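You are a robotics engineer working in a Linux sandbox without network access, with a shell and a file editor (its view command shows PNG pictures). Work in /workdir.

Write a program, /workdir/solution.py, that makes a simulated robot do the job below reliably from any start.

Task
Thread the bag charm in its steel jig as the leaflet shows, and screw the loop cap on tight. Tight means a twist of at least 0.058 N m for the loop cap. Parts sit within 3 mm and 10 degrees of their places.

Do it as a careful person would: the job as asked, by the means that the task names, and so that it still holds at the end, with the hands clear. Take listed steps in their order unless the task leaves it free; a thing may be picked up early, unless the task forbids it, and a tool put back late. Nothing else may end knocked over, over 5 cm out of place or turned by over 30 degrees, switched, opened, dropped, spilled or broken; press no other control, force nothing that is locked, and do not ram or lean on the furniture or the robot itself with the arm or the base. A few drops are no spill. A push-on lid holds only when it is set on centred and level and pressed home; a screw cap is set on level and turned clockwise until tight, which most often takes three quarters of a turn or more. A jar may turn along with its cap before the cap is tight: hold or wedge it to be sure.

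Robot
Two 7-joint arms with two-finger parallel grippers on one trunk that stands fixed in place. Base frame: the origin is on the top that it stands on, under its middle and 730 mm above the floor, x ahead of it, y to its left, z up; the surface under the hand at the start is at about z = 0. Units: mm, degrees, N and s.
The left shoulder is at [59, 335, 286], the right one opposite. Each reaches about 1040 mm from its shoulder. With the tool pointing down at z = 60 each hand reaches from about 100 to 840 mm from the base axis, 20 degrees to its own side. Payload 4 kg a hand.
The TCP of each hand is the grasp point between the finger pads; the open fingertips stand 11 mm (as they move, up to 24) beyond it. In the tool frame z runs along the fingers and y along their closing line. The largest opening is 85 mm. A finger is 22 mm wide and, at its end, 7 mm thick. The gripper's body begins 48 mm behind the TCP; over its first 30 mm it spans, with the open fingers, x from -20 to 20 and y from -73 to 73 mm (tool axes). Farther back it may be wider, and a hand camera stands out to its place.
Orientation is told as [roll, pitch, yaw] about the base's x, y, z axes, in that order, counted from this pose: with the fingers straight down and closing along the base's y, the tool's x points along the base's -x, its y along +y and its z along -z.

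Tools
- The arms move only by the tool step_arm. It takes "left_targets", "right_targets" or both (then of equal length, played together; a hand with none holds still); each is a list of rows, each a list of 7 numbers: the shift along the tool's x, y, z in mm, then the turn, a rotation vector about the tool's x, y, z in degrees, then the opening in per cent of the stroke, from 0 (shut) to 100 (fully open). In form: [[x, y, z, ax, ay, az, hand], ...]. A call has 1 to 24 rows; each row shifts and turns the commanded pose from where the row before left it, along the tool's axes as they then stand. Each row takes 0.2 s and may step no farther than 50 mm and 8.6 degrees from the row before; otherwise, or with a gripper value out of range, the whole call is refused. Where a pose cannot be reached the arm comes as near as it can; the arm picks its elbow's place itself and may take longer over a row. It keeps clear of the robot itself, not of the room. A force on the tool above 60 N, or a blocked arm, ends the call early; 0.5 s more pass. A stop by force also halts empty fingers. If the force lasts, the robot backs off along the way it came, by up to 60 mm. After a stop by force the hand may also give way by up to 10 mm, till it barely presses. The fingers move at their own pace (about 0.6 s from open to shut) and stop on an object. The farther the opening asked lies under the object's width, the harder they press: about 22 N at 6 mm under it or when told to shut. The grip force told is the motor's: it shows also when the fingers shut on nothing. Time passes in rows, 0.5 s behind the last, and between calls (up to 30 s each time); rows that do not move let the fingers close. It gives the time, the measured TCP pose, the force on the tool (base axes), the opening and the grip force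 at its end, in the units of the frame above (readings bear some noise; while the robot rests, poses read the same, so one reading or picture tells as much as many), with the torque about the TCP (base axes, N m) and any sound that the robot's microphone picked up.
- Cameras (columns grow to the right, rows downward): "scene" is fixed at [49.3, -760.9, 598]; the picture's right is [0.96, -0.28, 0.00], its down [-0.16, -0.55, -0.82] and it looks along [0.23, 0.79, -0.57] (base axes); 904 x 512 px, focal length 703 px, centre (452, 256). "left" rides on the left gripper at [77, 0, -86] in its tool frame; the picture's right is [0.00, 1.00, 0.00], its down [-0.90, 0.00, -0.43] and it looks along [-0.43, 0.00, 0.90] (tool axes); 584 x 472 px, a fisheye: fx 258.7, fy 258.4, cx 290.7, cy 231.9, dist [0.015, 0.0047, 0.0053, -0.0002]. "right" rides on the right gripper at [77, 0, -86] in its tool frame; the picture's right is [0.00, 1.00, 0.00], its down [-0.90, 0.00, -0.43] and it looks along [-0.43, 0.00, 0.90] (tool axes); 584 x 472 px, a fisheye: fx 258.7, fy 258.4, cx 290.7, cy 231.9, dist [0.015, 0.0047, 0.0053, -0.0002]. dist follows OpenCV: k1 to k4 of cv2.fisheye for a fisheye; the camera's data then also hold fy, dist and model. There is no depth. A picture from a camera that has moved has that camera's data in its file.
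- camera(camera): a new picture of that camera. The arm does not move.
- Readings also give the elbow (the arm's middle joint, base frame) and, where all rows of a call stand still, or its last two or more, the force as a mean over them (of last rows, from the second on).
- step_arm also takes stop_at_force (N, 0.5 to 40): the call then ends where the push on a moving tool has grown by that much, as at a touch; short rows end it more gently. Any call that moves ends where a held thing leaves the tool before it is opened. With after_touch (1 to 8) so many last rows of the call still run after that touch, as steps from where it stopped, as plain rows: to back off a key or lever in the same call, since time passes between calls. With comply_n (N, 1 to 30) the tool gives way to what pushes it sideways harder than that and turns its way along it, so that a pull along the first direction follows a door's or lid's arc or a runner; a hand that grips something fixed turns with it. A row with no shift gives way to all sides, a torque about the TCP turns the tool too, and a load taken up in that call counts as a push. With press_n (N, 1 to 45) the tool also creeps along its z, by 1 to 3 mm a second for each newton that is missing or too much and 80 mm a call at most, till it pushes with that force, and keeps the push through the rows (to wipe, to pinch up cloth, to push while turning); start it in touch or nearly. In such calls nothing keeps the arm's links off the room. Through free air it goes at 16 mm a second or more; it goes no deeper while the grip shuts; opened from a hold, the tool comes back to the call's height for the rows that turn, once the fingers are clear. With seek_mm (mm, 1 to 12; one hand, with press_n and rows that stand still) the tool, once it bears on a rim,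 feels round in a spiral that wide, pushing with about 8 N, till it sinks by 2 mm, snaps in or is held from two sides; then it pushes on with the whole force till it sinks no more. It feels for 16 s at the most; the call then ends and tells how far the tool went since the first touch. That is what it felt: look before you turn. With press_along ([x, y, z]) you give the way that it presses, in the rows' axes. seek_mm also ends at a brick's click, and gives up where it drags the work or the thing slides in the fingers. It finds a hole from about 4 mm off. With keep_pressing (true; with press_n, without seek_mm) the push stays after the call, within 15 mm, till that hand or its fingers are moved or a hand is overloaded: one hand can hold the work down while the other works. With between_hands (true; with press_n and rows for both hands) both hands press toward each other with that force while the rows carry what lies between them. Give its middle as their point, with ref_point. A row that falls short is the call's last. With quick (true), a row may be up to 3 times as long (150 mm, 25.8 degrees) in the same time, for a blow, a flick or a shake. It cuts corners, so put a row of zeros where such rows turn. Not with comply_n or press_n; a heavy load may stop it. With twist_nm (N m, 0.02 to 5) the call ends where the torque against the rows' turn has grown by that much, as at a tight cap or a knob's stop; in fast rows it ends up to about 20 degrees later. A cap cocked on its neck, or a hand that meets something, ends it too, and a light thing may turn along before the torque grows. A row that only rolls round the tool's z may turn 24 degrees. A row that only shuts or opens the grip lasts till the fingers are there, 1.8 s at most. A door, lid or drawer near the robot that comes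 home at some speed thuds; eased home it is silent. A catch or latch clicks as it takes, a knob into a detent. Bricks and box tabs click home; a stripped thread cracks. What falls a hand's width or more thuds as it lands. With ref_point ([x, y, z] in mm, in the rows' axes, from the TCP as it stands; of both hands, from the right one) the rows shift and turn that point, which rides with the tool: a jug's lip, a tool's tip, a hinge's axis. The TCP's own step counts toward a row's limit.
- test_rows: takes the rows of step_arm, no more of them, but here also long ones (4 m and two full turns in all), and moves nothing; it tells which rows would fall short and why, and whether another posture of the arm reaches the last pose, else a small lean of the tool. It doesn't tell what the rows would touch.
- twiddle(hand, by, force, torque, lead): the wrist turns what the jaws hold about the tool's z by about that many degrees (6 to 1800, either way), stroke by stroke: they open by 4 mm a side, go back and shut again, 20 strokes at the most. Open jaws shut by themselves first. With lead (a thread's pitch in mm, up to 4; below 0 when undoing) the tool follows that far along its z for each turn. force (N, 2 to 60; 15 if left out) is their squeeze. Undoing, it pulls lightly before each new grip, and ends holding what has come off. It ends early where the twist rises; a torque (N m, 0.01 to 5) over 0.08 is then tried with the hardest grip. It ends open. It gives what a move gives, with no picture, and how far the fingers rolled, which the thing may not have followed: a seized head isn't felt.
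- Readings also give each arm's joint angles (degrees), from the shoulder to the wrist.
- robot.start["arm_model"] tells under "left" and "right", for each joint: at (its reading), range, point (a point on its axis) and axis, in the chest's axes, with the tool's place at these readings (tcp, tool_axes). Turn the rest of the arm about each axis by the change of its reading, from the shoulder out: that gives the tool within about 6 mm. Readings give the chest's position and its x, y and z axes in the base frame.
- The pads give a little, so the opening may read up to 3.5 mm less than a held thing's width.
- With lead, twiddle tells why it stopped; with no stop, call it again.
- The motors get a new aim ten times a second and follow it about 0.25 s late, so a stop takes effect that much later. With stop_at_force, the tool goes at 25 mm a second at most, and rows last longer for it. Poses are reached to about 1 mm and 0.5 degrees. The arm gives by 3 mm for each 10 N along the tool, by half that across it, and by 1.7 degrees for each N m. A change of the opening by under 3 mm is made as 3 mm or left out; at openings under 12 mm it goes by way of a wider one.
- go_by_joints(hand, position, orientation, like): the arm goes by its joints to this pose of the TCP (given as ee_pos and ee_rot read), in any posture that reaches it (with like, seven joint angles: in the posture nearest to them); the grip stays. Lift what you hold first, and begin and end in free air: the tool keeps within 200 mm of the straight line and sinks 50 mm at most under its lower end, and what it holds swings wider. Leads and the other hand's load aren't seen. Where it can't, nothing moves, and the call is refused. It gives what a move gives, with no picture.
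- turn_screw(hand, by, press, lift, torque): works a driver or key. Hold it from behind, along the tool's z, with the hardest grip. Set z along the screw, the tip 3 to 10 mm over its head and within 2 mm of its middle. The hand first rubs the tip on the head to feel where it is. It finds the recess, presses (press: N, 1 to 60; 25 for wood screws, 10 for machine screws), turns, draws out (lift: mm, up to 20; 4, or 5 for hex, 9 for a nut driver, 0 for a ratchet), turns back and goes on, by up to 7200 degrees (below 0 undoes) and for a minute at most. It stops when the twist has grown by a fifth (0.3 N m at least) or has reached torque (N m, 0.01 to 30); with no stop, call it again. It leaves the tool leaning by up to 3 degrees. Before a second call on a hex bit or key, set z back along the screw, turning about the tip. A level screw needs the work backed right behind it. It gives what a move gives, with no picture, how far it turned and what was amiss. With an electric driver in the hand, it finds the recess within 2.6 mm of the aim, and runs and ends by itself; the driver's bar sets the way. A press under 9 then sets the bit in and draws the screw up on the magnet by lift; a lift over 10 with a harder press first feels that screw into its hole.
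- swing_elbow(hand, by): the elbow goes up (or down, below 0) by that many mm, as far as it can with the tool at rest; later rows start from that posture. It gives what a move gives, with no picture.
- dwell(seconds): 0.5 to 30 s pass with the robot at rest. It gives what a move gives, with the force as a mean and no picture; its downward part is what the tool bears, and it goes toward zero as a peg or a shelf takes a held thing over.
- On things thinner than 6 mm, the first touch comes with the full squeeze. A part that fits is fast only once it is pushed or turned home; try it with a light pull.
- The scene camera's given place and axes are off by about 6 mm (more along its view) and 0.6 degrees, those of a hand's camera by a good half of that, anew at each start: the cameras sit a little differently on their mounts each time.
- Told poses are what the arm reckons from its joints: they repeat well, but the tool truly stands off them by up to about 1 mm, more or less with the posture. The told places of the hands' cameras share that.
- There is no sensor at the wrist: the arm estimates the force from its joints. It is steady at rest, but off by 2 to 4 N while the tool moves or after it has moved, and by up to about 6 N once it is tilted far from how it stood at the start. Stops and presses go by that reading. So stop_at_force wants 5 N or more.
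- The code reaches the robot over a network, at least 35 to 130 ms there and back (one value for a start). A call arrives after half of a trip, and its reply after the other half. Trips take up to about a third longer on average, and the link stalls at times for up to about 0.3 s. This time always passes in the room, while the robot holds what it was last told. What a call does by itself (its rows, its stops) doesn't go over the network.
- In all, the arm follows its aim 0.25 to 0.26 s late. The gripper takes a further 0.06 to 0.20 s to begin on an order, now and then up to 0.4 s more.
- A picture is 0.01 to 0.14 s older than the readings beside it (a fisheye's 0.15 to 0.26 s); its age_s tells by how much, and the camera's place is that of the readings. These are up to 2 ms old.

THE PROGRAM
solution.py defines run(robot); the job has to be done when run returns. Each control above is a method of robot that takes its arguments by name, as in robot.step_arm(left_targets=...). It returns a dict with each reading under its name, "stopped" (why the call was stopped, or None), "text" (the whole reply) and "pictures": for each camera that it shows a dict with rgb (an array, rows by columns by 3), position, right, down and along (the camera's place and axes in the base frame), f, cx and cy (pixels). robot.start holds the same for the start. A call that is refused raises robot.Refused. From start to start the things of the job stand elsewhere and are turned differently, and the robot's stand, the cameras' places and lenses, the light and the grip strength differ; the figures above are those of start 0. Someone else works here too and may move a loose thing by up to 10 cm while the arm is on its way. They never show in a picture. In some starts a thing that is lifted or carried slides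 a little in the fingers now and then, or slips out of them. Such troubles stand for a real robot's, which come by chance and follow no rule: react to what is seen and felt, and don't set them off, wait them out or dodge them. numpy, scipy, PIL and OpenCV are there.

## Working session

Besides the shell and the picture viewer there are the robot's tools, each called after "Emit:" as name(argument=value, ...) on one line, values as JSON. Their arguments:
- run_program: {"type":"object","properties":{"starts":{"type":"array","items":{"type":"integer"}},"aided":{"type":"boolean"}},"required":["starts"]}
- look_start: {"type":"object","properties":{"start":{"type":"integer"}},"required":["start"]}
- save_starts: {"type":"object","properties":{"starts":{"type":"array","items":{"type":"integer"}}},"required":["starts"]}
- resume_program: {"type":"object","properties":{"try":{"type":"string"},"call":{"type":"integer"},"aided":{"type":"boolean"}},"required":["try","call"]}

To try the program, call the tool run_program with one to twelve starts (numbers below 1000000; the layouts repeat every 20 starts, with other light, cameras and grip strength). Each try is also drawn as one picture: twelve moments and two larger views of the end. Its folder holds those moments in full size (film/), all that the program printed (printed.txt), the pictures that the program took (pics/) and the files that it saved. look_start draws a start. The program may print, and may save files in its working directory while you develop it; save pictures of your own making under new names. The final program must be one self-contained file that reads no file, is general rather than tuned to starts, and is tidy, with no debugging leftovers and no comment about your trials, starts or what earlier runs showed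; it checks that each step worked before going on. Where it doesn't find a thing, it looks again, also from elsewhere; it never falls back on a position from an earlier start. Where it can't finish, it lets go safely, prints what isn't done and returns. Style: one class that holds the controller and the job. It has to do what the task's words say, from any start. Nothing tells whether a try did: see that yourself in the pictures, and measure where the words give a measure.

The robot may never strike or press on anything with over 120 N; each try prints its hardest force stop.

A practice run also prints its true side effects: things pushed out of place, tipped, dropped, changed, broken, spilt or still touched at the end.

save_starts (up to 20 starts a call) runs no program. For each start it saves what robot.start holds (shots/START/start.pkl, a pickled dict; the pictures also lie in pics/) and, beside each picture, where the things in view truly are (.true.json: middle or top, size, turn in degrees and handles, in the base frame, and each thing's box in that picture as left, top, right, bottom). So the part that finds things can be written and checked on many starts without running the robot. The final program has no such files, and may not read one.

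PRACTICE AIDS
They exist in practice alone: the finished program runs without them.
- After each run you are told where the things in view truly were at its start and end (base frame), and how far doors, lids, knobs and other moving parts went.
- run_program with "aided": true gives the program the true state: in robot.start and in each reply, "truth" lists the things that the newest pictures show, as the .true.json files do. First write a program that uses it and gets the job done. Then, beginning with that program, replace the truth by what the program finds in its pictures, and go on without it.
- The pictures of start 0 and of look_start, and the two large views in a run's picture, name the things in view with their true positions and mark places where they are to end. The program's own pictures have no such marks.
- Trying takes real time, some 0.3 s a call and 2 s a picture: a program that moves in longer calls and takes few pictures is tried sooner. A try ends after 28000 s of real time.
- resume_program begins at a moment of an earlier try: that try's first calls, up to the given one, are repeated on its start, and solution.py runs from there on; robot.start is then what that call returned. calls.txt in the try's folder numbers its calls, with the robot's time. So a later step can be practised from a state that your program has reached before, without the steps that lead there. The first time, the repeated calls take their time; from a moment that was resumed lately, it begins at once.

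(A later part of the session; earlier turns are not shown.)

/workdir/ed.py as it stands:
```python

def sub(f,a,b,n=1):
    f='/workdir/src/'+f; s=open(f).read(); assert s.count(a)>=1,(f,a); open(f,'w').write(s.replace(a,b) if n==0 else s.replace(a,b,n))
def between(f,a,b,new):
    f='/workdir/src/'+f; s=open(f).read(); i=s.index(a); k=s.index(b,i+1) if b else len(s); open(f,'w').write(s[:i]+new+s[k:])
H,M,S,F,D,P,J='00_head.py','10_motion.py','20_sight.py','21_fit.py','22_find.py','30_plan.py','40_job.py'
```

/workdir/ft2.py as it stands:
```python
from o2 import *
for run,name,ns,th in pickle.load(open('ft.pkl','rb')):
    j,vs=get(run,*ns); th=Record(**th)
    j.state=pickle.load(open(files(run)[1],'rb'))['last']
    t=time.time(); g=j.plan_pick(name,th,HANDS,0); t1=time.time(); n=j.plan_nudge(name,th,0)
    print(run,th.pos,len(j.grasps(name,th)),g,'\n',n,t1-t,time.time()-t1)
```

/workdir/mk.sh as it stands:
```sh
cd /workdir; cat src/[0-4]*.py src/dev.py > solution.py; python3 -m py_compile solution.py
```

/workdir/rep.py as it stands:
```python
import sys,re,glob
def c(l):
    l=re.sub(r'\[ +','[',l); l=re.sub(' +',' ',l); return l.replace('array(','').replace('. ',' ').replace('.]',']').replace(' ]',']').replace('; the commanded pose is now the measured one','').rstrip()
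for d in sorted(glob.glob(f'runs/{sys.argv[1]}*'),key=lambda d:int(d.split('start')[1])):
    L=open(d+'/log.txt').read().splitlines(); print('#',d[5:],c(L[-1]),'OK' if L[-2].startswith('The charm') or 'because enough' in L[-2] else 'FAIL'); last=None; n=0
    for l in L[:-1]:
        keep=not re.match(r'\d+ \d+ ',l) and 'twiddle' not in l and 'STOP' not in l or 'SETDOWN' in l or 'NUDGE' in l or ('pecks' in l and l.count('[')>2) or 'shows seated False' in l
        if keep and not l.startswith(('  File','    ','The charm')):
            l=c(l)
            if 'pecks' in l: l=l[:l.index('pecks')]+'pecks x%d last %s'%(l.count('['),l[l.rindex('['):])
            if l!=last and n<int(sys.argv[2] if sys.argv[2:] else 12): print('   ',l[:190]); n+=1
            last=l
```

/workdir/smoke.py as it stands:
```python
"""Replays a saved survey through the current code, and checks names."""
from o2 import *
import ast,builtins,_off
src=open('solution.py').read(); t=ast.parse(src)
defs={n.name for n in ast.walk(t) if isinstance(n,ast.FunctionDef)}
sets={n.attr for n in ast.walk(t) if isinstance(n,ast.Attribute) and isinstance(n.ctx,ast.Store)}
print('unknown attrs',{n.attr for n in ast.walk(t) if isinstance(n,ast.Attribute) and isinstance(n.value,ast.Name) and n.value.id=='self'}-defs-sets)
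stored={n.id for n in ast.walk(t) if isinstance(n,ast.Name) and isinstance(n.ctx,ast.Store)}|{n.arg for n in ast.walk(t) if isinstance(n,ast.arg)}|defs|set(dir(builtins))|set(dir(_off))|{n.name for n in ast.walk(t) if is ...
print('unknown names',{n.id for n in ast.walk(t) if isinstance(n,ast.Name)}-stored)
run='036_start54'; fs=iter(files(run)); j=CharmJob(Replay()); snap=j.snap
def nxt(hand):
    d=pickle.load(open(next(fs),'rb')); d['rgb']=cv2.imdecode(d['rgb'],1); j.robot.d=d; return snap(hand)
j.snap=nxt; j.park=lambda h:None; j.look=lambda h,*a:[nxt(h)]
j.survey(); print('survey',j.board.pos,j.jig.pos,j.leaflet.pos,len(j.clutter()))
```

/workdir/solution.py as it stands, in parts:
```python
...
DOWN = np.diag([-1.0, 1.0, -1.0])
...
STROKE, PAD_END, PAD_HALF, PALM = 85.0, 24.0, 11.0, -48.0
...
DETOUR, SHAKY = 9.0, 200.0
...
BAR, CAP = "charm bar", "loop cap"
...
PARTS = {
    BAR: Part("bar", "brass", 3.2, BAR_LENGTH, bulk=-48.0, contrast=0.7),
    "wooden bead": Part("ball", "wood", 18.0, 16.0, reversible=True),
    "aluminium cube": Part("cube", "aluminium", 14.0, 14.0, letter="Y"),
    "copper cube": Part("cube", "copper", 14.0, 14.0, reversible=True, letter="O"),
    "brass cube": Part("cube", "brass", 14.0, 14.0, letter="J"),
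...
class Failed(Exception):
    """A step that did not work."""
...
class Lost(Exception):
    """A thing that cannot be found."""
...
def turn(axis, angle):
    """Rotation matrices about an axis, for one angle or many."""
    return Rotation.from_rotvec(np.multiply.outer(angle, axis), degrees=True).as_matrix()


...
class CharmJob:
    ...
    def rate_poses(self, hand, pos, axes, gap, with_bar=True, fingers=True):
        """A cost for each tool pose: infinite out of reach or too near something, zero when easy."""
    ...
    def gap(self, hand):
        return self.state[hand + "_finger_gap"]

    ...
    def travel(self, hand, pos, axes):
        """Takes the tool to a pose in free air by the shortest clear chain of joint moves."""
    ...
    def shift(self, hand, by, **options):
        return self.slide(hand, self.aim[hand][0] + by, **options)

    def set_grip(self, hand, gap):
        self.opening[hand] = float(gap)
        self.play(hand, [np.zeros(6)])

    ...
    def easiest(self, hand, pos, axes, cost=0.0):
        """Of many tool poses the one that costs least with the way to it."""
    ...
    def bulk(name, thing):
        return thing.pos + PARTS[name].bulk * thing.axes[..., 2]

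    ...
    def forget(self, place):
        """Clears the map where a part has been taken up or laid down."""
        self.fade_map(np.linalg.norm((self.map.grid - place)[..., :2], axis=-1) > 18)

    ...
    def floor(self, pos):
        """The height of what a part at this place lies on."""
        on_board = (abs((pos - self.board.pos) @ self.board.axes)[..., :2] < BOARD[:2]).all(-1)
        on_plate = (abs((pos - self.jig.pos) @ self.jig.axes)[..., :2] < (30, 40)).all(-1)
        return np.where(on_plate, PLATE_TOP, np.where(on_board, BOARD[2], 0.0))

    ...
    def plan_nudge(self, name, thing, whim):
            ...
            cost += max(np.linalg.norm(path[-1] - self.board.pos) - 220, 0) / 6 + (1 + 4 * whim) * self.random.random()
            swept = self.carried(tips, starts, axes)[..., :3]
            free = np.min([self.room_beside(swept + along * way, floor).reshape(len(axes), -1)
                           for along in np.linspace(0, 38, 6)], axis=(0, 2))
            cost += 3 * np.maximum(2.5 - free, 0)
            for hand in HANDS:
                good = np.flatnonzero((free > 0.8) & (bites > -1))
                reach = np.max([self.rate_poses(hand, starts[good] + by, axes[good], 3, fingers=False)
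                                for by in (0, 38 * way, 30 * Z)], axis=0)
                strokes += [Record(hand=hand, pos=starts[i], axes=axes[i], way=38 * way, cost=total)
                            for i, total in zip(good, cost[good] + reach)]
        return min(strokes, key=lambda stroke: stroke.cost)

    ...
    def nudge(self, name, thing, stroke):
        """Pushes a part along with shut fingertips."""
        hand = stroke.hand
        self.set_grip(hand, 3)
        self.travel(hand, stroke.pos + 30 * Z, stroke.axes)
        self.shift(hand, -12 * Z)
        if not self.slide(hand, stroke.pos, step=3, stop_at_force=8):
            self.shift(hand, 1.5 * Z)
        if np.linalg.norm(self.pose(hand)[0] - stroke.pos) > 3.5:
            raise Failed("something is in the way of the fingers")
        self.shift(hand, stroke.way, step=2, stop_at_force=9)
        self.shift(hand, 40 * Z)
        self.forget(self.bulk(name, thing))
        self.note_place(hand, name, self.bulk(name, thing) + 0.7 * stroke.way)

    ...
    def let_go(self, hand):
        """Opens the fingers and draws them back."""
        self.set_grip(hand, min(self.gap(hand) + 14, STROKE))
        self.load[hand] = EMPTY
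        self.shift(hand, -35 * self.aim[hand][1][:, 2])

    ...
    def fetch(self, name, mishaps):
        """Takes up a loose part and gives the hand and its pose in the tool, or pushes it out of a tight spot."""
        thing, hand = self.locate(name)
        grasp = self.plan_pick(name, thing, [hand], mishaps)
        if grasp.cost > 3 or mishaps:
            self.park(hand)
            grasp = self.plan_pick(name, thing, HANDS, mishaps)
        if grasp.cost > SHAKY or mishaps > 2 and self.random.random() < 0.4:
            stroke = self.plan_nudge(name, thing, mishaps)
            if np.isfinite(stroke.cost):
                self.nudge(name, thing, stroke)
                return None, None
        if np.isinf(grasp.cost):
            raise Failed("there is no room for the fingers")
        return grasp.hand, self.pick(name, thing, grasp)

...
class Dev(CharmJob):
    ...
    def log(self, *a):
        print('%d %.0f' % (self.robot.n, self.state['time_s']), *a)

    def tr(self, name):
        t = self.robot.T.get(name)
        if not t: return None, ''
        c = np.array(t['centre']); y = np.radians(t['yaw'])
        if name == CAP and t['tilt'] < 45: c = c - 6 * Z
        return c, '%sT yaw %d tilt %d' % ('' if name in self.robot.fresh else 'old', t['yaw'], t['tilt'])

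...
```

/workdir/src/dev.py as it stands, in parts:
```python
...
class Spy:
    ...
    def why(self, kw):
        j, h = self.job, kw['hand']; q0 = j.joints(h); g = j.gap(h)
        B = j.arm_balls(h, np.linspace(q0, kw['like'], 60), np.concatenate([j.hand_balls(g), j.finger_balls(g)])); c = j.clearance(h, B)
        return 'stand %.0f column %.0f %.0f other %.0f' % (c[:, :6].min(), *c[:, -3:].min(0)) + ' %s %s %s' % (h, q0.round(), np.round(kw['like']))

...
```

Emit:
resume_program(try="042_start75", call=510, aided=true)

```text
start 75: the program ran to its end; ended at 1938 s after 260 calls; force stops 0; side effects: none; picture: runs/043_start75/film.png
truly, at the start (base frame, mm): charm bar middle [328.0, 66.0, 72.0], turned -90.0 degrees; wooden bead middle [106.0, -179.0, 8.0], turned 72.0 degrees; aluminium cube middle [329.0, -78.0, 16.0], turned -171.0 degrees; copper cube middle [226.0, 117.0, 16.0], turned 151.0 degrees; brass cube middle [188.0, 67.0, 16.0], turned 88.0 degrees; pink bead middle [147.0, 190.0, 5.0], turned -32.0 degrees; teal bead middle [275.0, -142.0, 17.0], turned 46.0 degrees; loop cap middle [184.0, -19.0, 16.0], turned -95.0 degrees; leaflet middle [499.0, -86.0, 133.0], turned -94.0 degrees; beading jig middle [236.0, -59.0, 23.0], turned -90.0 degrees; black work board middle [256.0, -59.0, 12.0], turned -90.0 degrees; blue cloth middle [351.0, -519.0, 16.0], its own corners [[398.0, -619.0, 5.0], [346.0, -522.0, 1.0], [260.0, -408.0, 1.0], [418.0, -538.0, 1.0]], 26% lying open; white bead middle [256.0, -214.0, 14.0], turned -90.0 degrees; purple bead middle [194.0, -154.0, 17.0], turned -90.0 degrees
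truly, at the end (base frame, mm): charm bar middle [235.0, -60.0, 84.0], turned -88.0 degrees; copper cube middle [380.0, -117.0, 7.0], turned -140.0 degrees; brass cube middle [235.0, -60.0, 94.0], turned 92.0 degrees; pink bead middle [147.0, 190.0, 5.0], turned -32.0 degrees; teal bead middle [275.0, -142.0, 17.0], turned 46.0 degrees; loop cap middle [184.0, -19.0, 16.0], turned -95.0 degrees; beading jig middle [235.0, -60.0, 23.0], turned -88.0 degrees; black work board middle [256.0, -59.0, 12.0], turned -90.0 degrees; purple bead middle [194.0, -154.0, 17.0], turned -90.0 degrees; white bead middle [256.0, -214.0, 14.0], turned -90.0 degrees; leaflet middle [499.0, -86.0, 133.0], turned -94.0 degrees
```

```bash
cd /workdir && sed -n 50,90p runs/042_start75/log.txt | cut -c1-220; echo; cut -c1-220 runs/043_start75/log.txt
```

```text
289 728   held [ 7.6 -0.  19.7] -> [ 8.4 -0.  20.2] turn [-0.   9.4 -0. ] m 2.11 true [ 9.9  0.3 17.4] T yaw 2 tilt 1
291 735   pecks [ -0.5  -0.4 -10.9]
299 749   shows seated True [234.  -60.2  80. ] m 1.45 tilt 0 yaw 1 err [ 0.  -0.2 -0. ] T yaw -1 tilt 0
299 749 == copper cube
309 775   fit copper cube [303, 306, 309] [225.3 117.3  16. ] m 1.72 tilt 1 yaw -118 err [-0.7  0.3  0. ] T yaw 151 tilt 0
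309 775   shows locate True 
309 775   plan 0.8 left seat [ 1.6  0.  19.6] z [-0.1  0.  -1. ] gap 30.0 0.2s
313 785   hover [225.1 117.2  16. ] m 1.90 tilt 1 yaw -118 err [-0.9  0.2  0. ] T yaw 151 tilt 0
   HEARD 320 thud
321 798   SETDOWN PLACED [101.5   2.9 185. ] 2
copper cube: placed
361 900   fit copper cube [353, 357, 361] [ 382.9 -154.4    7. ] m 2.13 tilt 90 yaw -174 err [-0.1 -0.4  0. ] T yaw -174 tilt 90
361 900   shows locate True 
361 900   plan inf 0.1s
362 905   plan 24.5 left seat [-7.1  0.  20.1] z [ 0.7  0.1 -0.7] gap 30.0 0.3s
367 916   hover [ 382.2 -154.1    7. ] m 1.86 tilt 90 yaw -174 err [-0.8 -0.1  0. ] T yaw -174 tilt 90
380 947   SETDOWN (array([ 287., -316.,    7.]), 'T yaw 60 tilt 90') [-0.2 -0.3 -0.9]
417 1042   fit copper cube [411, 414, 417] [ 286.5 -316.7    7. ] m 2.07 tilt 90 yaw 0 err [-0.5 -0.7  0. ] T yaw 60 tilt 90
417 1042   shows locate True 
417 1042   plan 5.8 right seat [ 7.1  0.  20.1] z [-0.6  0.4 -0.7] gap 30.0 0.1s
418 1047   plan 6.1 right seat [ 7.1  0.  20.1] z [-0.6  0.4 -0.7] gap 30.0 0.1s
422 1053   hover [ 286.5 -316.5    7. ] m 1.54 tilt 90 yaw 0 err [-0.5 -0.5  0. ] T yaw 60 tilt 90
434 1074   bar tip [-0.1  0.4] m 1.42 jig [234.3 -60.5] 1.4 1.33 [235. -60.  84.] T yaw -89 tilt 0
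434 1074   held [ 6.9  0.  19.8] -> [ 7.  -0.  19.8] turn [-0.   3.2 -0. ] m 2.50 true [ 6.8  0.4 19.5] T yaw -88 tilt 180
436 1080   pecks [ -0.6  -0.4 -10.7]
444 1094   shows seated True [234.2 -60.6  94. ] m 1.65 tilt 0 yaw 2 err [-0.8 -0.6  0. ] T yaw -88 tilt 180
444 1094 == brass cube
455 1119   fit brass cube [447, 451, 455] [189.9 -18.4  16. ] m 1.14 tilt 89 yaw -11 err [  1.9 -85.4   0. ] T yaw 88 tilt 0
455 1119   fit loop cap [447, 451, 455] [190.  -19.8  16. ] m 2.42 tilt 89 yaw -96 err [ 0.  -0.2  0.1] T yaw -95 tilt 90
455 1119   shows locate True 
467 1150   fit brass cube [460, 464, 467] [187.6  67.2  16. ] m 2.07 tilt 0 yaw 178 err [-0.4  0.2  0. ] T yaw 88 tilt 0
467 1150   fit loop cap [460, 464, 467] [188.2  67.   16. ] m 1.66 tilt 0 yaw -29 err [ 4.2 86.   0. ] T yaw -95 tilt 90
467 1150   shows locate True 
467 1150   plan 0.4 left seat [ 1.6  0.  19.6] z [ 0.   0.1 -1. ] gap 30.0 0.2s
472 1163   hover [187.4  67.2  16. ] m 1.98 tilt 0 yaw 178 err [-0.6  0.2  0. ] T yaw 88 tilt 0
   HEARD 479 thud
480 1175   SETDOWN PLACED [-10.3   6.8 185. ] 2
brass cube: placed
521 1284   fit brass cube [513, 516, 521] [ 58.  -12.9   7. ] m 1.89 tilt 1 yaw 120 err [-0.   0.1  0. ] T yaw -58 tilt 0
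521 1284   fit loop cap [513, 516, 521] [ 56.9 -10.3   7. ] m 1.52 tilt 0 yaw 149 err [-127.1    8.7   -9. ] T yaw -95 tilt 90
521 1284   shows locate True 

537 1325 == brass cube
550 1363   fit brass cube [542, 546, 550] [188.3 -19.   16. ] m 1.16 tilt 88 yaw 31 err [122.3 -13.    9. ] T yaw 19 tilt 90
550 1363   fit loop cap [542, 546, 550] [189.9 -19.8  16. ] m 2.37 tilt 88 yaw 84 err [-0.1 -0.2  0.2] T yaw -95 tilt 90
550 1363   shows locate True 
561 1381   fit brass cube [554, 557, 561] [66.4 -6.1  7. ] m 1.78 tilt 90 yaw 2 err [ 0.4 -0.1  0. ] T yaw 19 tilt 90
561 1381   fit loop cap [554, 557, 561] [67.3 -6.7  7. ] m 1.22 tilt 0 yaw 60 err [-116.7   12.3   -9. ] T yaw -95 tilt 90
561 1381   shows locate True 
561 1381   plan 28.0 right seat [-7.1  0.  20.1] z [-0.8 -0.3 -0.6] gap 30.0 0.3s
562 1387   plan 27.7 right seat [-7.1  0.  20.1] z [-0.8 -0.3 -0.6] gap 30.0 0.3s
567 1400   hover [66.4 -5.9  7. ] m 1.92 tilt 90 yaw 2 err [0.4 0.1 0. ] T yaw 19 tilt 90
580 1428   SETDOWN (array([107., 225.,   7.]), 'T yaw -1 tilt 90') [ 0.   0.1 -1. ]
592 1467   fit brass cube [585, 588, 592] [106.9 224.7   7. ] m 1.85 tilt 90 yaw -0 err [-0.1 -0.3  0. ] T yaw -1 tilt 90
592 1467   fit loop cap [585, 588, 592] [107.7 223.9   7. ] m 1.26 tilt 1 yaw 47 err [-76.3 242.9  -9. ] T yaw -95 tilt 90
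592 1467   shows locate True 
592 1467   plan 19.1 left seat [ 5.7  0.  20.7] z [ 0.   0.5 -0.9] gap 30.0 0.4s
595 1482   plan 6.7 right seat [-7.1  0.  20.1] z [ 0.   0.7 -0.7] gap 30.0 0.3s
601 1494   hover [107.5 224.5   7. ] m 1.99 tilt 90 yaw -0 err [ 0.5 -0.5  0. ] T yaw -1 tilt 90
614 1513   bar tip [4.9 1.1] m 0.88 jig [234.3 -60.7] 1.5 1.40 [237. -60.  84.] T yaw -88 tilt 2
614 1513   held [-7.4  0.  20. ] -> [-6.1  0.  21. ] turn [-0.   5.9  0. ] m 2.18 true [-6.5 -0.7 20.6] T yaw 92 tilt 1
616 1520   pecks [  0.   -0.4 -10.8]
623 1534   shows seated False [235.3 -64.3 108. ] m 0.47 tilt 0 yaw 16 err [ 0.3 -4.3 14. ] T yaw 92 tilt 0
626 1537   shows seated False [233.6 -61.4 107.9] m 0.50 tilt 0 yaw -40 err [-1.4 -1.4 13.9] T yaw 92 tilt 0
629 1543   shows seated False [228.4 -55.3 107.8] m 0.72 tilt 0 yaw -20 err [-6.6  4.7 13.8] T yaw 92 tilt 0
brass cube: it is not in its place
695 1727   fit brass cube [687, 691, 695] [190.9 -18.6  16. ] m 1.17 tilt 2 yaw 83 err [-44.1  41.4 -78. ] T yaw 92 tilt 0
695 1727   fit loop cap [687, 691, 695] [189.9 -19.7  16. ] m 2.44 tilt 88 yaw -94 err [-0.1 -0.3  0.2] T yaw -95 tilt 90
695 1727   shows locate True 
734 1834   fit brass cube [726, 730, 734] [190.8 -21.1  15.3] m 1.33 tilt 152 yaw 83 err [-44.2  38.9 -78.7] T yaw 92 tilt 0
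734 1834   fit loop cap [726, 730, 734] [189.9 -19.7  16. ] m 2.46 tilt 89 yaw -95 err [-0.1 -0.1  0.2] T yaw -95 tilt 90
734 1834   shows locate True 
744 1867   fit brass cube [738, 741, 744] [328.3  76.5  16. ] m 0.83 tilt 0 yaw 47 err [ 93.3 136.5 -78. ] T yaw 92 tilt 0
744 1867   fit loop cap [738, 741, 744] [324.3  79.   18.3] m 1.35 tilt 90 yaw 7 err [141.   92.1   2.3] T yaw -95 tilt 90
744 1867   shows locate True 
Traceback (most recent call last):
  File "solution.py", line 1727, in run
    try: exp(j,j.robot)
         ~~~^^^^^^^^^^^
  File "solution.py", line 1733, in exp
    j.renew_map(); j.thread('brass cube')
                   ~~~~~~~~^^^^^^^^^^^^^^
  File "solution.py", line 1700, in thread
    self.log('==', name); super().thread(name)
                          ~~~~~~~~~~~~~~^^^^^^
  File "solution.py", line 1430, in thread
    self.advance(name, mishaps)
    ~~~~~~~~~~~~^^^^^^^^^^^^^^^
  File "solution.py", line 1405, in advance
    hand, held = self.draw_bar() if name == BAR and self.bar else self.fetch(name, mishaps)
                                                                  ~~~~~~~~~~^^^^^^^^^^^^^^^
  File "solution.py", line 1389, in fetch
    thing, hand = self.locate(name)
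                  ~~~~~~~~~~~^^^^^^
  File "solution.py", line 918, in locate
    raise Lost(f"the {name} is nowhere to be seen")
<run_path>.Lost: the brass cube is nowhere to be seen
```

```bash
cd /workdir && cat > src/foot.py <<'E'

class Stress(Dev):
    did = ()
    def pick(self, name, thing, grasp):
        held = super().pick(name, thing, grasp)
        if held and name not in self.did and name != BAR:
            self.did += (name,); hand = grasp.hand
            g = np.random.default_rng(int(abs(self.board.pos[0] * 1000)) + len(self.did))
            for _ in range(30):
                a = g.uniform(-65, 65); out = turn(Z, a) @ X; r = PARTS[name].width / 2
                A = np.array([turn(Z, a) @ turn(Y, b) @ turn(Z, c) @ DOWN for b in (0., 10., 20., 30.) for c in (0., 180.)])
                p = 105 * out + (r + 9) * Z
                B = np.array([turn(Z, a) @ turn(Y, 55.) @ turn(Z, c) @ DOWN for c in (0., 180.)])
                end = (46 + 2 * r + 6) * out + 12 * Z - PAD_END * B[:, :, 2]
                cost = self.rate_poses(hand, p - A @ held.pos, A, self.gap(hand) + 6, fingers=False) + 20 * (1 + A[:, 2, 2])
                c2 = self.rate_poses(hand, end, B, 3, fingers=False) + self.rate_poses(hand, end + 65 * out, B, 3, fingers=False)
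                if np.isfinite(cost.min() + c2.min()) and self.floor(150 * out) == 0: break
            else: return held
            pos, axes = self.easiest(hand, p - A @ held.pos - 30 * A[:, :, 2], A, cost)
            self.travel(hand, pos, axes); self.shift(hand, 30 * axes[:, 2], step=4); self.shift(hand, -10 * Z, step=2, stop_at_force=6)
            self.let_go(hand); self.set_grip(hand, 3)
            pos, axes = end[c2.argmin()], B[c2.argmin()]
            self.travel(hand, pos + 65 * out + 30 * Z, axes); self.shift(hand, -30 * Z, step=4); self.shift(hand, -65 * out, step=3, stop_at_force=6)
            self.shift(hand, -45 * axes[:, 2])
            self.log('  SETDOWN PLACED', a, self.tr(name))
            raise Failed('placed')
        return held
    def tighten_cap(self, hand): raise Lost('enough')
Dev = Stress
E
bash mk.sh; cat src/foot.py >> solution.py; python3 smoke.py
```

```text
unknown attrs {'KEEP'}
unknown names {'Stress', 'Spy', 'traceback', 'contextlib', 'pickle', 'time'}
survey [205.8   41.87   0.  ] [185.87  41.98   0.  ] [365.11  91.05   0.  ] 10
```

```bash
cd /workdir && for f in runs/0{36,39,42}*/log.txt; do echo $f $(grep -m1 "survey" $f | cut -c1-50); done | cut -c6-80
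```

```text
036_start52/log.txt 31 106 survey board [256.2 91.1 0. ] jig [236.2
036_start53/log.txt 31 112 survey board [306.2 -57.9 0. ] jig [286.4
036_start54/log.txt 32 84 survey board [205.8 41.9 0. ] jig [185.9
036_start55/log.txt 32 88 survey board [255.5 -58.3 0. ] jig [235.3
036_start56/log.txt 31 107 survey board [256. -8.5 0. ] jig [236.
036_start57/log.txt 31 104 survey board [306.2 41.6 0. ] jig [286.3
036_start58/log.txt 32 90 survey board [256. -58.9 0. ] jig [236.
036_start59/log.txt 31 104 survey board [306.4 42. 0. ] jig [286.6
036_start60/log.txt 31 106 survey board [356. -8.8 0. ] jig [336.
036_start62/log.txt 31 95 survey board [306. 91.3 0. ] jig [286.
036_start63/log.txt 31 105 survey board [355.9 -8.7 0. ] jig [335.7
036_start66/log.txt 31 105 survey board [255.9 41.3 0. ] jig [236.3
039_start54/log.txt 32 84 survey board [205.9 41.5 0. ] jig [185.9
039_start61/log.txt 31 106 survey board [255.7 -8.4 0. ] jig [235.8
039_start64/log.txt 31 108 survey board [356.1 -9.1 0. ] jig [336.
039_start65/log.txt 31 107 survey board [305.5 41. 0. ] jig [285.8
039_start67/log.txt 32 87 survey board [205.3 41.1 0. ] jig [185.5
039_start68/log.txt 32 84 survey board [205.7 40.4 0. ] jig [185.7
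039_start69/log.txt 31 107 survey board [205.5 -59.9 0. ] jig [185.4
039_start70/log.txt 31 105 survey board [356. 41.1 0. ] jig [335.9
042_start54/log.txt 32 81 survey board [205.9 41.7 0. ] jig [185.8
042_start64/log.txt 31 104 survey board [356.1 -8.7 0. ] jig [336.2
042_start68/log.txt 32 84 survey board [205.7 40.4 0. ] jig [185.8
042_start69/log.txt 31 107 survey board [205.5 -59.9 0. ] jig [185.5
042_start71/log.txt 31 105 survey board [306.4 41.5 0. ] jig [286.3
042_start72/log.txt 32 106 survey board [255.6 90.6 0. ] jig [235.6
042_start73/log.txt 31 108 survey board [305.5 -58.5 0. ] jig [285.4
042_start75/log.txt 31 104 survey board [255.3 -59.3 0. ] jig [235.3
```

Emit:
run_program(starts=[53,57,56,66], aided=true)

```text
start 53: the program ran to its end; ended at 2703 s after 970 calls; force stops 0; side effects: none; picture: runs/044_start53/film.png
truly, at the start (base frame, mm): charm bar middle [378.0, 66.0, 72.0], turned -90.0 degrees; wooden bead middle [362.0, 178.0, 8.0], turned -64.0 degrees; aluminium cube middle [281.0, 149.0, 7.0], turned 35.0 degrees; copper cube middle [170.0, -158.0, 7.0], turned 2.0 degrees; brass cube middle [348.0, -145.0, 16.0], turned 74.0 degrees; pink bead middle [424.0, -242.0, 9.0], turned -68.0 degrees; teal bead middle [344.0, 43.0, 17.0], turned -158.0 degrees; loop cap middle [199.0, 106.0, 16.0], turned -139.0 degrees; leaflet middle [580.0, -74.0, 133.0], turned -90.0 degrees; white bead middle [306.0, -214.0, 14.0], turned -90.0 degrees; beading jig middle [286.0, -59.0, 23.0], turned -90.0 degrees; purple bead middle [244.0, -154.0, 17.0], turned -90.0 degrees; black work board middle [306.0, -59.0, 12.0], turned -90.0 degrees
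truly, at the end (base frame, mm): charm bar middle [286.0, -59.0, 84.0], turned -90.0 degrees; wooden bead middle [285.0, -59.0, 65.0], turned -100.0 degrees; aluminium cube middle [53.0, -25.0, 7.0], turned 73.0 degrees; copper cube middle [170.0, -158.0, 7.0], turned 2.0 degrees; brass cube middle [348.0, -145.0, 16.0], turned 74.0 degrees; pink bead middle [424.0, -242.0, 9.0], turned -67.0 degrees; teal bead middle [344.0, 43.0, 17.0], turned -158.0 degrees; loop cap middle [199.0, 106.0, 16.0], turned -139.0 degrees

start 57: the program ran to its end; ended at 2289 s after 832 calls; force stops 0; side effects: none; picture: runs/044_start57/film.png
truly, at the start (base frame, mm): charm bar middle [378.0, 166.0, 72.0], turned -90.0 degrees; wooden bead middle [158.0, -184.0, 8.0], turned -137.0 degrees; aluminium cube middle [103.0, 146.0, 7.0], turned -85.0 degrees; copper cube middle [351.0, -56.0, 16.0], turned 99.0 degrees; brass cube middle [326.0, -235.0, 7.0], turned 159.0 degrees; pink bead middle [214.0, 28.0, 14.0], turned -141.0 degrees; teal bead middle [107.0, 107.0, 8.0], turned 88.0 degrees; loop cap middle [172.0, 125.0, 7.0], turned 174.0 degrees; leaflet middle [566.0, 27.0, 133.0], turned -91.0 degrees; white bead middle [306.0, -114.0, 14.0], turned -90.0 degrees; purple bead middle [244.0, -54.0, 17.0], turned -90.0 degrees; beading jig middle [286.0, 41.0, 23.0], turned -90.0 degrees; black work board middle [306.0, 41.0, 12.0], turned -90.0 degrees; blue cloth middle [401.0, -418.0, 16.0], its own corners [[448.0, -519.0, 5.0], [396.0, -422.0, 1.0], [310.0, -308.0, 1.0], [468.0, -438.0, 1.0]], 26% lying open
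truly, at the end (base frame, mm): charm bar middle [286.0, 41.0, 84.0], turned -90.0 degrees; wooden bead middle [286.0, 42.0, 65.0], turned 170.0 degrees; aluminium cube middle [34.0, 42.0, 7.0], turned -138.0 degrees; copper cube middle [351.0, -56.0, 16.0], turned 99.0 degrees; brass cube middle [326.0, -235.0, 7.0], turned 159.0 degrees; pink bead middle [214.0, 28.0, 14.0], turned -141.0 degrees; teal bead middle [107.0, 107.0, 8.0], turned 88.0 degrees; loop cap middle [172.0, 125.0, 7.0], turned 174.0 degrees

start 56: the program ran to its end; ended at 3926 s after 1450 calls; force stops 0; side effects: none; picture: runs/044_start56/film.png
truly, at the start (base frame, mm): charm bar middle [328.0, 116.0, 72.0], turned -90.0 degrees; wooden bead middle [225.0, -275.0, 8.0], turned -145.0 degrees; aluminium cube middle [215.0, 244.0, 7.0], turned -165.0 degrees; copper cube middle [356.0, 165.0, 16.0], turned -39.0 degrees; brass cube middle [293.0, -145.0, 16.0], turned 2.0 degrees; pink bead middle [126.0, 207.0, 5.0], turned -73.0 degrees; teal bead middle [291.0, -242.0, 8.0], turned 32.0 degrees; loop cap middle [177.0, -213.0, 7.0], turned -149.0 degrees; leaflet middle [513.0, -39.0, 133.0], turned -90.0 degrees; white bead middle [256.0, -164.0, 14.0], turned -90.0 degrees; purple bead middle [194.0, -104.0, 17.0], turned -90.0 degrees; beading jig middle [236.0, -9.0, 23.0], turned -90.0 degrees; black work board middle [256.0, -9.0, 12.0], turned -90.0 degrees; blue cloth middle [351.0, -468.0, 16.0], its own corners [[398.0, -569.0, 5.0], [346.0, -472.0, 1.0], [260.0, -358.0, 1.0], [418.0, -488.0, 1.0]], 26% lying open
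truly, at the end (base frame, mm): charm bar middle [236.0, -9.0, 84.0], turned -90.0 degrees; wooden bead middle [236.0, -8.0, 65.0], turned 39.0 degrees; aluminium cube middle [-23.0, 56.0, 7.0], turned -96.0 degrees; copper cube middle [356.0, 165.0, 16.0], turned -39.0 degrees; brass cube middle [293.0, -145.0, 16.0], turned 2.0 degrees; pink bead middle [126.0, 207.0, 5.0], turned -73.0 degrees; teal bead middle [291.0, -242.0, 8.0], turned 32.0 degrees; loop cap middle [177.0, -213.0, 7.0], turned -149.0 degrees

start 66: the program ran to its end; ended at 1398 s after 507 calls; force stops 0; side effects: none; picture: runs/044_start66/film.png
truly, at the start (base frame, mm): charm bar middle [328.0, 166.0, 72.0], turned -90.0 degrees; wooden bead middle [329.0, 34.0, 17.0], turned -129.0 degrees; aluminium cube middle [67.0, -112.0, 7.0], turned -9.0 degrees; copper cube middle [220.0, 305.0, 7.0], turned -71.0 degrees; brass cube middle [78.0, 85.0, 7.0], turned -148.0 degrees; pink bead middle [347.0, 237.0, 10.0], turned -159.0 degrees; teal bead middle [276.0, -59.0, 17.0], turned -151.0 degrees; loop cap middle [324.0, -139.0, 16.0], turned 31.0 degrees; leaflet middle [509.0, 88.0, 133.0], turned -86.0 degrees; white bead middle [256.0, -114.0, 14.0], turned -90.0 degrees; purple bead middle [194.0, -54.0, 17.0], turned -90.0 degrees; beading jig middle [236.0, 41.0, 23.0], turned -90.0 degrees; black work board middle [256.0, 41.0, 12.0], turned -90.0 degrees; blue cloth middle [351.0, -418.0, 16.0], its own corners [[398.0, -519.0, 5.0], [346.0, -422.0, 1.0], [260.0, -308.0, 1.0], [418.0, -438.0, 1.0]], 26% lying open
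truly, at the end (base frame, mm): charm bar middle [238.0, 41.0, 84.0], turned -90.0 degrees; wooden bead middle [238.0, 42.0, 65.0], turned 158.0 degrees; aluminium cube middle [42.0, -37.0, 7.0], turned 49.0 degrees; copper cube middle [220.0, 305.0, 7.0], turned -71.0 degrees; brass cube middle [78.0, 85.0, 7.0], turned -148.0 degrees; pink bead middle [347.0, 237.0, 10.0], turned -159.0 degrees; teal bead middle [326.0, 1.0, 17.0], turned 63.0 degrees; loop cap middle [324.0, -139.0, 16.0], turned 31.0 degrees
```

```bash
cd /workdir && python3 rep.py 044 14; for s in 53 57 56 66; do echo == $s; awk '/aluminium cube: placed/{f=1} f' runs/044_start$s/log.txt | grep -v "fit pink" | head -14 | cut -c1-170; done
```

```text
# 044_start53 957 2703 END cpu 156 FAIL
    87 229 SETDOWN PLACED -56.361060209347094 ([34., -51., 8]), 'T yaw -179 tilt 0')
    wooden bead: placed
    204 554 SETDOWN PLACED 2.714881643601913 ([58., 3., 7]), 'T yaw 93 tilt 90')
    aluminium cube: placed
    282 808 NUDGE [58.2 2.8 7] ([53., -25., 7]), 'T yaw 73 tilt 90')
     REFUSED 429 stand 6 column 16 79 other 79 left [45 23 2 81 -4 84 -20] [86 48 0 90 -8 69 -39]
     REFUSED 430 stand 6 column 16 79 other 81 left [65 35 -0 86 -5 76 -30] [86 48 0 90 -8 69 -39]
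     REFUSED 431 stand 6 column 16 79 other 86 left [75 42 -1 88 -6 73 -35] [86 48 0 90 -8 69 -39]
    aluminium cube: the left arm cannot get there
     REFUSED 536 stand 5 column 16 79 other 80 left [45 23 2 81 -4 84 -20] [86 48 0 90 -8 69 -39]
     REFUSED 537 stand 5 column 16 79 other 81 left [65 35 -0 86 -5 76 -30] [86 48 0 90 -8 69 -39]
     REFUSED 538 stand 5 column 16 79 other 85 left [75 42 -1 88 -6 72 -35] [86 48 0 90 -8 69 -39]
    aluminium cube: the left arm cannot get there
     REFUSED 639 stand 6 column 117 79 other 146 left [63 58 -5 79 -23 87 153] [68 58 0 86 -29 81 158]
# 044_start56 1391 3926 END cpu 259 FAIL
    90 231 SETDOWN PLACED -36.15404633547428 ([50., -37., 8]), 'T yaw 157 tilt 0')
    wooden bead: placed
     REFUSED 145 stand 5 column 73 79 other 98 left [64 65 -5 82 -24 83 158] [74 38 0 86 0 56 -104]
    195 518 SETDOWN PLACED 27.418063978277658 ([51., 26., 7]), 'T yaw -153 tilt 0')
    aluminium cube: placed
     REFUSED 237 stand 2 column 79 54 other 65 right [10 -3 8 73 1 100 -1] [74 61 0 78 -22 88 161]
     REFUSED 238 stand 2 column 79 54 other 66 right [40 29 1 75 -9 94 78] [74 61 0 78 -22 88 161]
     REFUSED 239 stand 2 column 79 54 other 66 right [55 45 -3 77 -14 90 118] [74 61 0 78 -22 88 161]
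     REFUSED 240 stand 2 column 79 54 other 103 right [63 53 -5 77 -16 88 138] [74 61 0 78 -22 88 161]
    aluminium cube: the right arm cannot get there
    aluminium cube: something is in the way of the fingers
     REFUSED 328 stand 1 column 79 41 other 96 right [44 21 1 84 -5 82 -10] [85 45 0 95 -12 63 -17]
     REFUSED 329 stand 1 column 79 41 other 97 right [63 33 -2 90 -7 72 -14] [85 45 0 95 -12 63 -17]
     REFUSED 330 stand 1 column 79 41 other 101 right [73 39 -2 92 -9 67 -17] [85 45 0 95 -12 63 -17]
# 044_start57 807 2289 END cpu 143 FAIL
    88 233 SETDOWN PLACED -17.644831528167508 ([60., -19., 8]), 'T yaw -74 tilt 0')
    wooden bead: placed
     REFUSED 140 stand 2 column 79 79 other 66 left [62 55 -5 98 -27 66 158] [82 39 0 90 37 81 -138]
    190 515 SETDOWN PLACED 19.180228029402727 ([54., 18., 7]), 'T yaw -161 tilt 0')
    aluminium cube: placed
     REFUSED 270 stand 5 column 79 87 other 85 right [4 -2 3 72 1 100 -1] [71 60 0 80 -24 86 145]
     REFUSED 271 stand 5 column 79 87 other 86 right [36 29 -1 76 -11 93 71] [71 60 0 80 -24 86 145]
     REFUSED 272 stand 5 column 79 87 other 86 right [55 45 2 78 -18 90 110] [71 60 0 80 -24 86 145]
     REFUSED 273 stand 5 column 79 87 other 112 right [61 53 -3 79 -19 88 125] [71 60 0 80 -24 86 145]
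    aluminium cube: the right arm cannot get there
     REFUSED 314 stand 5 column 79 87 other 84 right [4 -2 3 72 0 100 -1] [71 60 0 80 -24 86 145]
     REFUSED 315 stand 5 column 79 87 other 85 right [36 29 -1 76 -11 93 71] [71 60 0 80 -24 86 145]
     REFUSED 316 stand 5 column 79 87 other 85 right [55 45 2 78 -18 90 109] [71 60 0 80 -24 86 145]
     REFUSED 317 stand 5 column 79 87 other 111 right [61 53 -2 79 -19 87 125] [71 60 0 80 -24 86 145]
# 044_start66 503 1398 END cpu 77 FAIL
    90 227 SETDOWN PLACED -41.263532236857046 ([47., -42., 8]), 'T yaw -118 tilt 0')
    wooden bead: placed
     REFUSED 143 stand 4 column 21 79 other 53 left [73 70 -11 66 -9 95 160] [72 37 0 72 39 96 -129]
    200 536 SETDOWN PLACED -41.242897213467785 ([42., -37., 7]), 'T yaw 49 tilt 0')
    aluminium cube: placed
     REFUSED 245 stand 6 column 29 79 other 88 left [45 22 1 83 -5 82 -10] [86 46 0 93 -12 64 -19]
     REFUSED 246 stand 6 column 29 79 other 89 left [65 34 -0 88 -8 73 -15] [86 46 0 93 -12 64 -19]
     REFUSED 247 stand 6 column 29 79 other 91 left [74 40 -2 90 -9 68 -18] [86 46 0 93 -12 64 -19]
    aluminium cube: the left arm cannot get there
    Stopped, because the aluminium cube is nowhere to be seen Not done: placing the aluminium cube, placing the copper cube, placing the brass cube, placing the pink bead, placing the teal bead,
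== 53
aluminium cube: placed
270 770   fit aluminium cube [263, 267, 270] [58.2  2.8  7. ] m 0.97 tilt 90 yaw -87 err [ 0.2 -0.2  0. ] T yaw 93 tilt 90
270 770   shows locate True 
270 770   plan 268.0 left seat [ 1.4  0.  28.6] z [-0.7 -0.  -0.7] gap 30.0 0.4s
272 781   plan 255.3 right seat [-4.2  0.  24.2] z [-0.8 -0.  -0.6] gap 30.0 0.5s
282 808   NUDGE [58.2  2.8  7. ] (array([ 53., -25.,   7.]), 'T yaw 73 tilt 90')
319 926   fit aluminium cube [312, 315, 319] [ 60.8 -29.1  11.8] m 0.45 tilt 180 yaw -41 err [ 7.8 -4.1  4.8] T yaw 73 tilt 90
319 926   shows locate False [ 54.5 -23.8   5.3] m 0.69 tilt 91 yaw 55 err [-369.5  218.2   -3.7] T yaw -67 tilt 42
356 1025   fit aluminium cube [349, 352, 356] [ 305.7 -213.9   16. ] m 0.95 tilt 0 yaw 34 err [ 252.7 -188.9    9. ] T yaw 73 tilt 90
356 1025   shows locate False [ 306.  -213.8   14. ] m 1.68 tilt 180 yaw 84 err [-118.    28.2    5. ] T yaw -67 tilt 42
367 1042   fit aluminium cube [359, 363, 367] [ 312.  -161.4   16. ] m 0.17 tilt 180 yaw 157 err [ 259.  -136.4    9. ] T yaw 73 tilt 90
367 1042   shows locate False [ 310.7 -159.6   14. ] m 0.20 tilt 0 yaw 46 err [-113.3   82.4    5. ] T yaw -67 tilt 42
426 1208   fit aluminium cube [419, 422, 426] [ 53.6 -24.5   7. ] m 0.93 tilt 90 yaw -88 err [0.6 0.5 0. ] T yaw 73 tilt 90
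426 1208   shows locate True 
== 57
aluminium cube: placed
227 626   fit aluminium cube [223, 227] [54.7 18.5  7. ] m 0.96 tilt 2 yaw -162 err [0.7 0.5 0. ] T yaw -161 tilt 0
227 626   shows locate False [45.2 17.6  7.2] m 1.24 tilt 84 yaw -87 err [-168.8  -10.4   -6.8] T yaw -141 tilt 0
268 743   fit aluminium cube [261, 265, 268] [54.5 18.6  7. ] m 0.88 tilt 1 yaw -72 err [0.5 0.6 0. ] T yaw -161 tilt 0
268 743   shows locate True 
268 743   plan 232.8 left seat [ 3.6  0.  23.6] z [-0.7 -0.2 -0.7] gap 30.0 0.2s
269 751   plan 231.3 right seat [-3.6  0.  23.6] z [-0.7 -0.2 -0.7] gap 30.0 0.2s
   REFUSED 270 stand 5 column 79 87 other 85 right [  4.  -2.   3.  72.   1. 100.  -1.] [ 71.  60.   0.  80. -24.  86. 145.]
   REFUSED 271 stand 5 column 79 87 other 86 right [ 36.  29.  -1.  76. -11.  93.  71.] [ 71.  60.   0.  80. -24.  86. 145.]
   REFUSED 272 stand 5 column 79 87 other 86 right [ 55.  45.   2.  78. -18.  90. 110.] [ 71.  60.   0.  80. -24.  86. 145.]
   REFUSED 273 stand 5 column 79 87 other 112 right [ 61.  53.  -3.  79. -19.  88. 125.] [ 71.  60.   0.  80. -24.  86. 145.]
aluminium cube: the right arm cannot get there
312 875   fit aluminium cube [305, 309, 312] [54.5 18.7  7. ] m 0.94 tilt 0 yaw 106 err [0.5 0.7 0. ] T yaw -161 tilt 0
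312 875   shows locate True 
== 56
aluminium cube: placed
235 630   fit aluminium cube [228, 232, 235] [51.3 26.5  7. ] m 0.96 tilt 0 yaw -154 err [0.3 0.5 0. ] T yaw -153 tilt 0
235 630   shows locate True 
235 630   plan inf 0.2s
236 637   plan 231.9 right seat [-3.6  0.  23.6] z [-0.6 -0.3 -0.7] gap 30.0 0.2s
   REFUSED 237 stand 2 column 79 54 other 65 right [ 10.  -3.   8.  73.   1. 100.  -1.] [ 74.  61.   0.  78. -22.  88. 161.]
   REFUSED 238 stand 2 column 79 54 other 66 right [40. 29.  1. 75. -9. 94. 78.] [ 74.  61.   0.  78. -22.  88. 161.]
   REFUSED 239 stand 2 column 79 54 other 66 right [ 55.  45.  -3.  77. -14.  90. 118.] [ 74.  61.   0.  78. -22.  88. 161.]
   REFUSED 240 stand 2 column 79 54 other 103 right [ 63.  53.  -5.  77. -16.  88. 138.] [ 74.  61.   0.  78. -22.  88. 161.]
aluminium cube: the right arm cannot get there
279 761   fit aluminium cube [272, 276, 279] [51.8 26.3  7. ] m 0.99 tilt 0 yaw -62 err [0.8 0.3 0. ] T yaw -153 tilt 0
279 761   shows locate True 
279 761   plan inf 0.2s
280 768   plan 232.8 right seat [-3.6  0.  23.6] z [-0.6 -0.3 -0.7] gap 30.0 0.2s
== 66
aluminium cube: placed
242 662   fit aluminium cube [235, 238, 242] [ 42.9 -37.7   7. ] m 0.89 tilt 0 yaw -41 err [ 0.9 -0.7  0. ] T yaw 49 tilt 0
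242 662   shows locate True 
242 662   plan inf 0.1s
243 668   plan 235.3 left seat [-4.2  0.  24.2] z [-0.6  0.5 -0.6] gap 30.0 0.1s
   REFUSED 245 stand 6 column 29 79 other 88 left [ 45.  22.   1.  83.  -5.  82. -10.] [ 86.  46.   0.  93. -12.  64. -19.]
   REFUSED 246 stand 6 column 29 79 other 89 left [ 65.  34.  -0.  88.  -8.  73. -15.] [ 86.  46.   0.  93. -12.  64. -19.]
   REFUSED 247 stand 6 column 29 79 other 91 left [ 74.  40.  -2.  90.  -9.  68. -18.] [ 86.  46.   0.  93. -12.  64. -19.]
aluminium cube: the left arm cannot get there
290 805   fit aluminium cube [282, 286, 290] [ 42.4 -37.7   7. ] m 0.64 tilt 0 yaw 141 err [ 0.4 -0.7  0. ] T yaw 49 tilt 0
290 805   shows locate False [ 42.4 -37.7   7. ] m 0.64 tilt 0 yaw 141 err [ 0.4 -0.7  0. ] T yaw 49 tilt 0
330 929   fit aluminium cube [322, 326, 330] [ 42.6 -37.8   7. ] m 0.65 tilt 0 yaw 142 err [ 0.6 -0.8  0. ] T yaw 49 tilt 0
330 929   shows locate False [ 42.6 -37.8   7. ] m 0.65 tilt 0 yaw 142 err [ 0.6 -0.8  0. ] T yaw 49 tilt 0
341 957   fit aluminium cube [334, 337, 341] [ 188.1 -109.2   16. ] m 0.10 tilt 180 yaw -160 err [146.1 -72.2   9. ] T yaw 49 tilt 0
```

```bash
cd /workdir && cat > e.py <<'E'
from ed import *
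sub(J,'''        hand = stroke.hand
        self.set_grip(hand, 3)
        self.travel(hand, stroke.pos + 30 * Z, stroke.axes)
        self.shift(hand, -12 * Z)
''','''        hand, ahead = stroke.hand, stroke.axes[:, 2]
        self.set_grip(hand, 3)
        self.travel(hand, stroke.pos - 40 * ahead, stroke.axes)
        self.shift(hand, 20 * ahead)
''')
sub(J,'''        self.shift(hand, 40 * Z)
        self.forget(self.bulk(name, thing))
''','''        self.shift(hand, -40 * ahead)
        self.forget(self.bulk(name, thing))
''')
sub(P,'''                                for by in (0, 38 * way, 30 * Z)], axis=0)''','''                                for back in (0, 40 * axes[good, :, 2]) for by in (-back, 38 * way - back)], axis=0)''')
sub(J,'''        if grasp.cost > SHAKY or mishaps > 2 and self.random.random() < 0.4:
''','''        for_a_change = mishaps > (0 if grasp.cost > SHAKY else 2) and self.random.random() < 0.4
        if np.isinf(grasp.cost) or (grasp.cost > SHAKY) != for_a_change:
''')
sub('foot.py',"name != BAR:","name not in (BAR, 'aluminium cube', 'wooden bead'):")
sub('foot.py',"(46 + 2 * r + 6)","(46 + 2 * r + 4)")
sub('dev.py',"c[:, :6].min()","c[:, :11].min()")
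E
python3 e.py; bash mk.sh; cat src/foot.py >> solution.py; python3 smoke.py; python3 ft2.py | cut -c1-150
```

```text
unknown attrs {'KEEP'}
unknown names {'Spy', 'Stress', 'time', 'traceback', 'contextlib', 'pickle'}
survey [205.8   41.87   0.  ] [185.87  41.98   0.  ] [365.11  91.05   0.  ] 10
042_start54 [52.36 15.4   7.7 ] 92 namespace(cost=inf) 
 namespace(hand='right', pos=array([53.02, 51.02, 27.21]), axes=array([[-0.72, -0.45, -0.53],
       [-0.04,  0.78, -0.62],
       [ 0.69, -0.42, -0.58]]), way=array([ 19.  , -32.91,   0.  ]), cost=np.float64(40.702526825311075)) 0.7793903350830078 3.239967107772827
042_start68 [23.31 46.89  9.26] 16 namespace(pos=array([33.96, 61.28, 30.79]), axes=array([[ 0.31,  0.89, -0.34],
       [ 0.81, -0.43, -0.39],
       [-0.49, -0.15, -0.86]]), seat=array([-4.34,  0.  , 27.66]), cost=np.float64(261.22580730906617), width=15.0, gap=31.0, hand='right') 
 namespace(hand='right', pos=array([52.67, 49.74, 28.4 ]), axes=array([[ 0.45,  0.87, -0.21],
       [ 0.78, -0.5 , -0.37],
       [-0.42,  0.  , -0.91]]), way=array([-32.91,  19.  ,   0.  ]), cost=np.float64(-1.2284053466133726)) 0.6327488422393799 3.175966262817383
042_start75 [ 57.97 -13.     7.  ] 10 namespace(cost=inf) 
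 namespace(hand='right', pos=array([76.36, 14.21, 27.1 ]), axes=array([[-0.64,  0.  , -0.77],
       [ 0.16,  0.98, -0.13],
       [ 0.75, -0.21, -0.63]]), way=array([ -0., -38.,   0.]), cost=np.float64(10.273066096531217)) 0.14908838272094727 2.675865650177002
```

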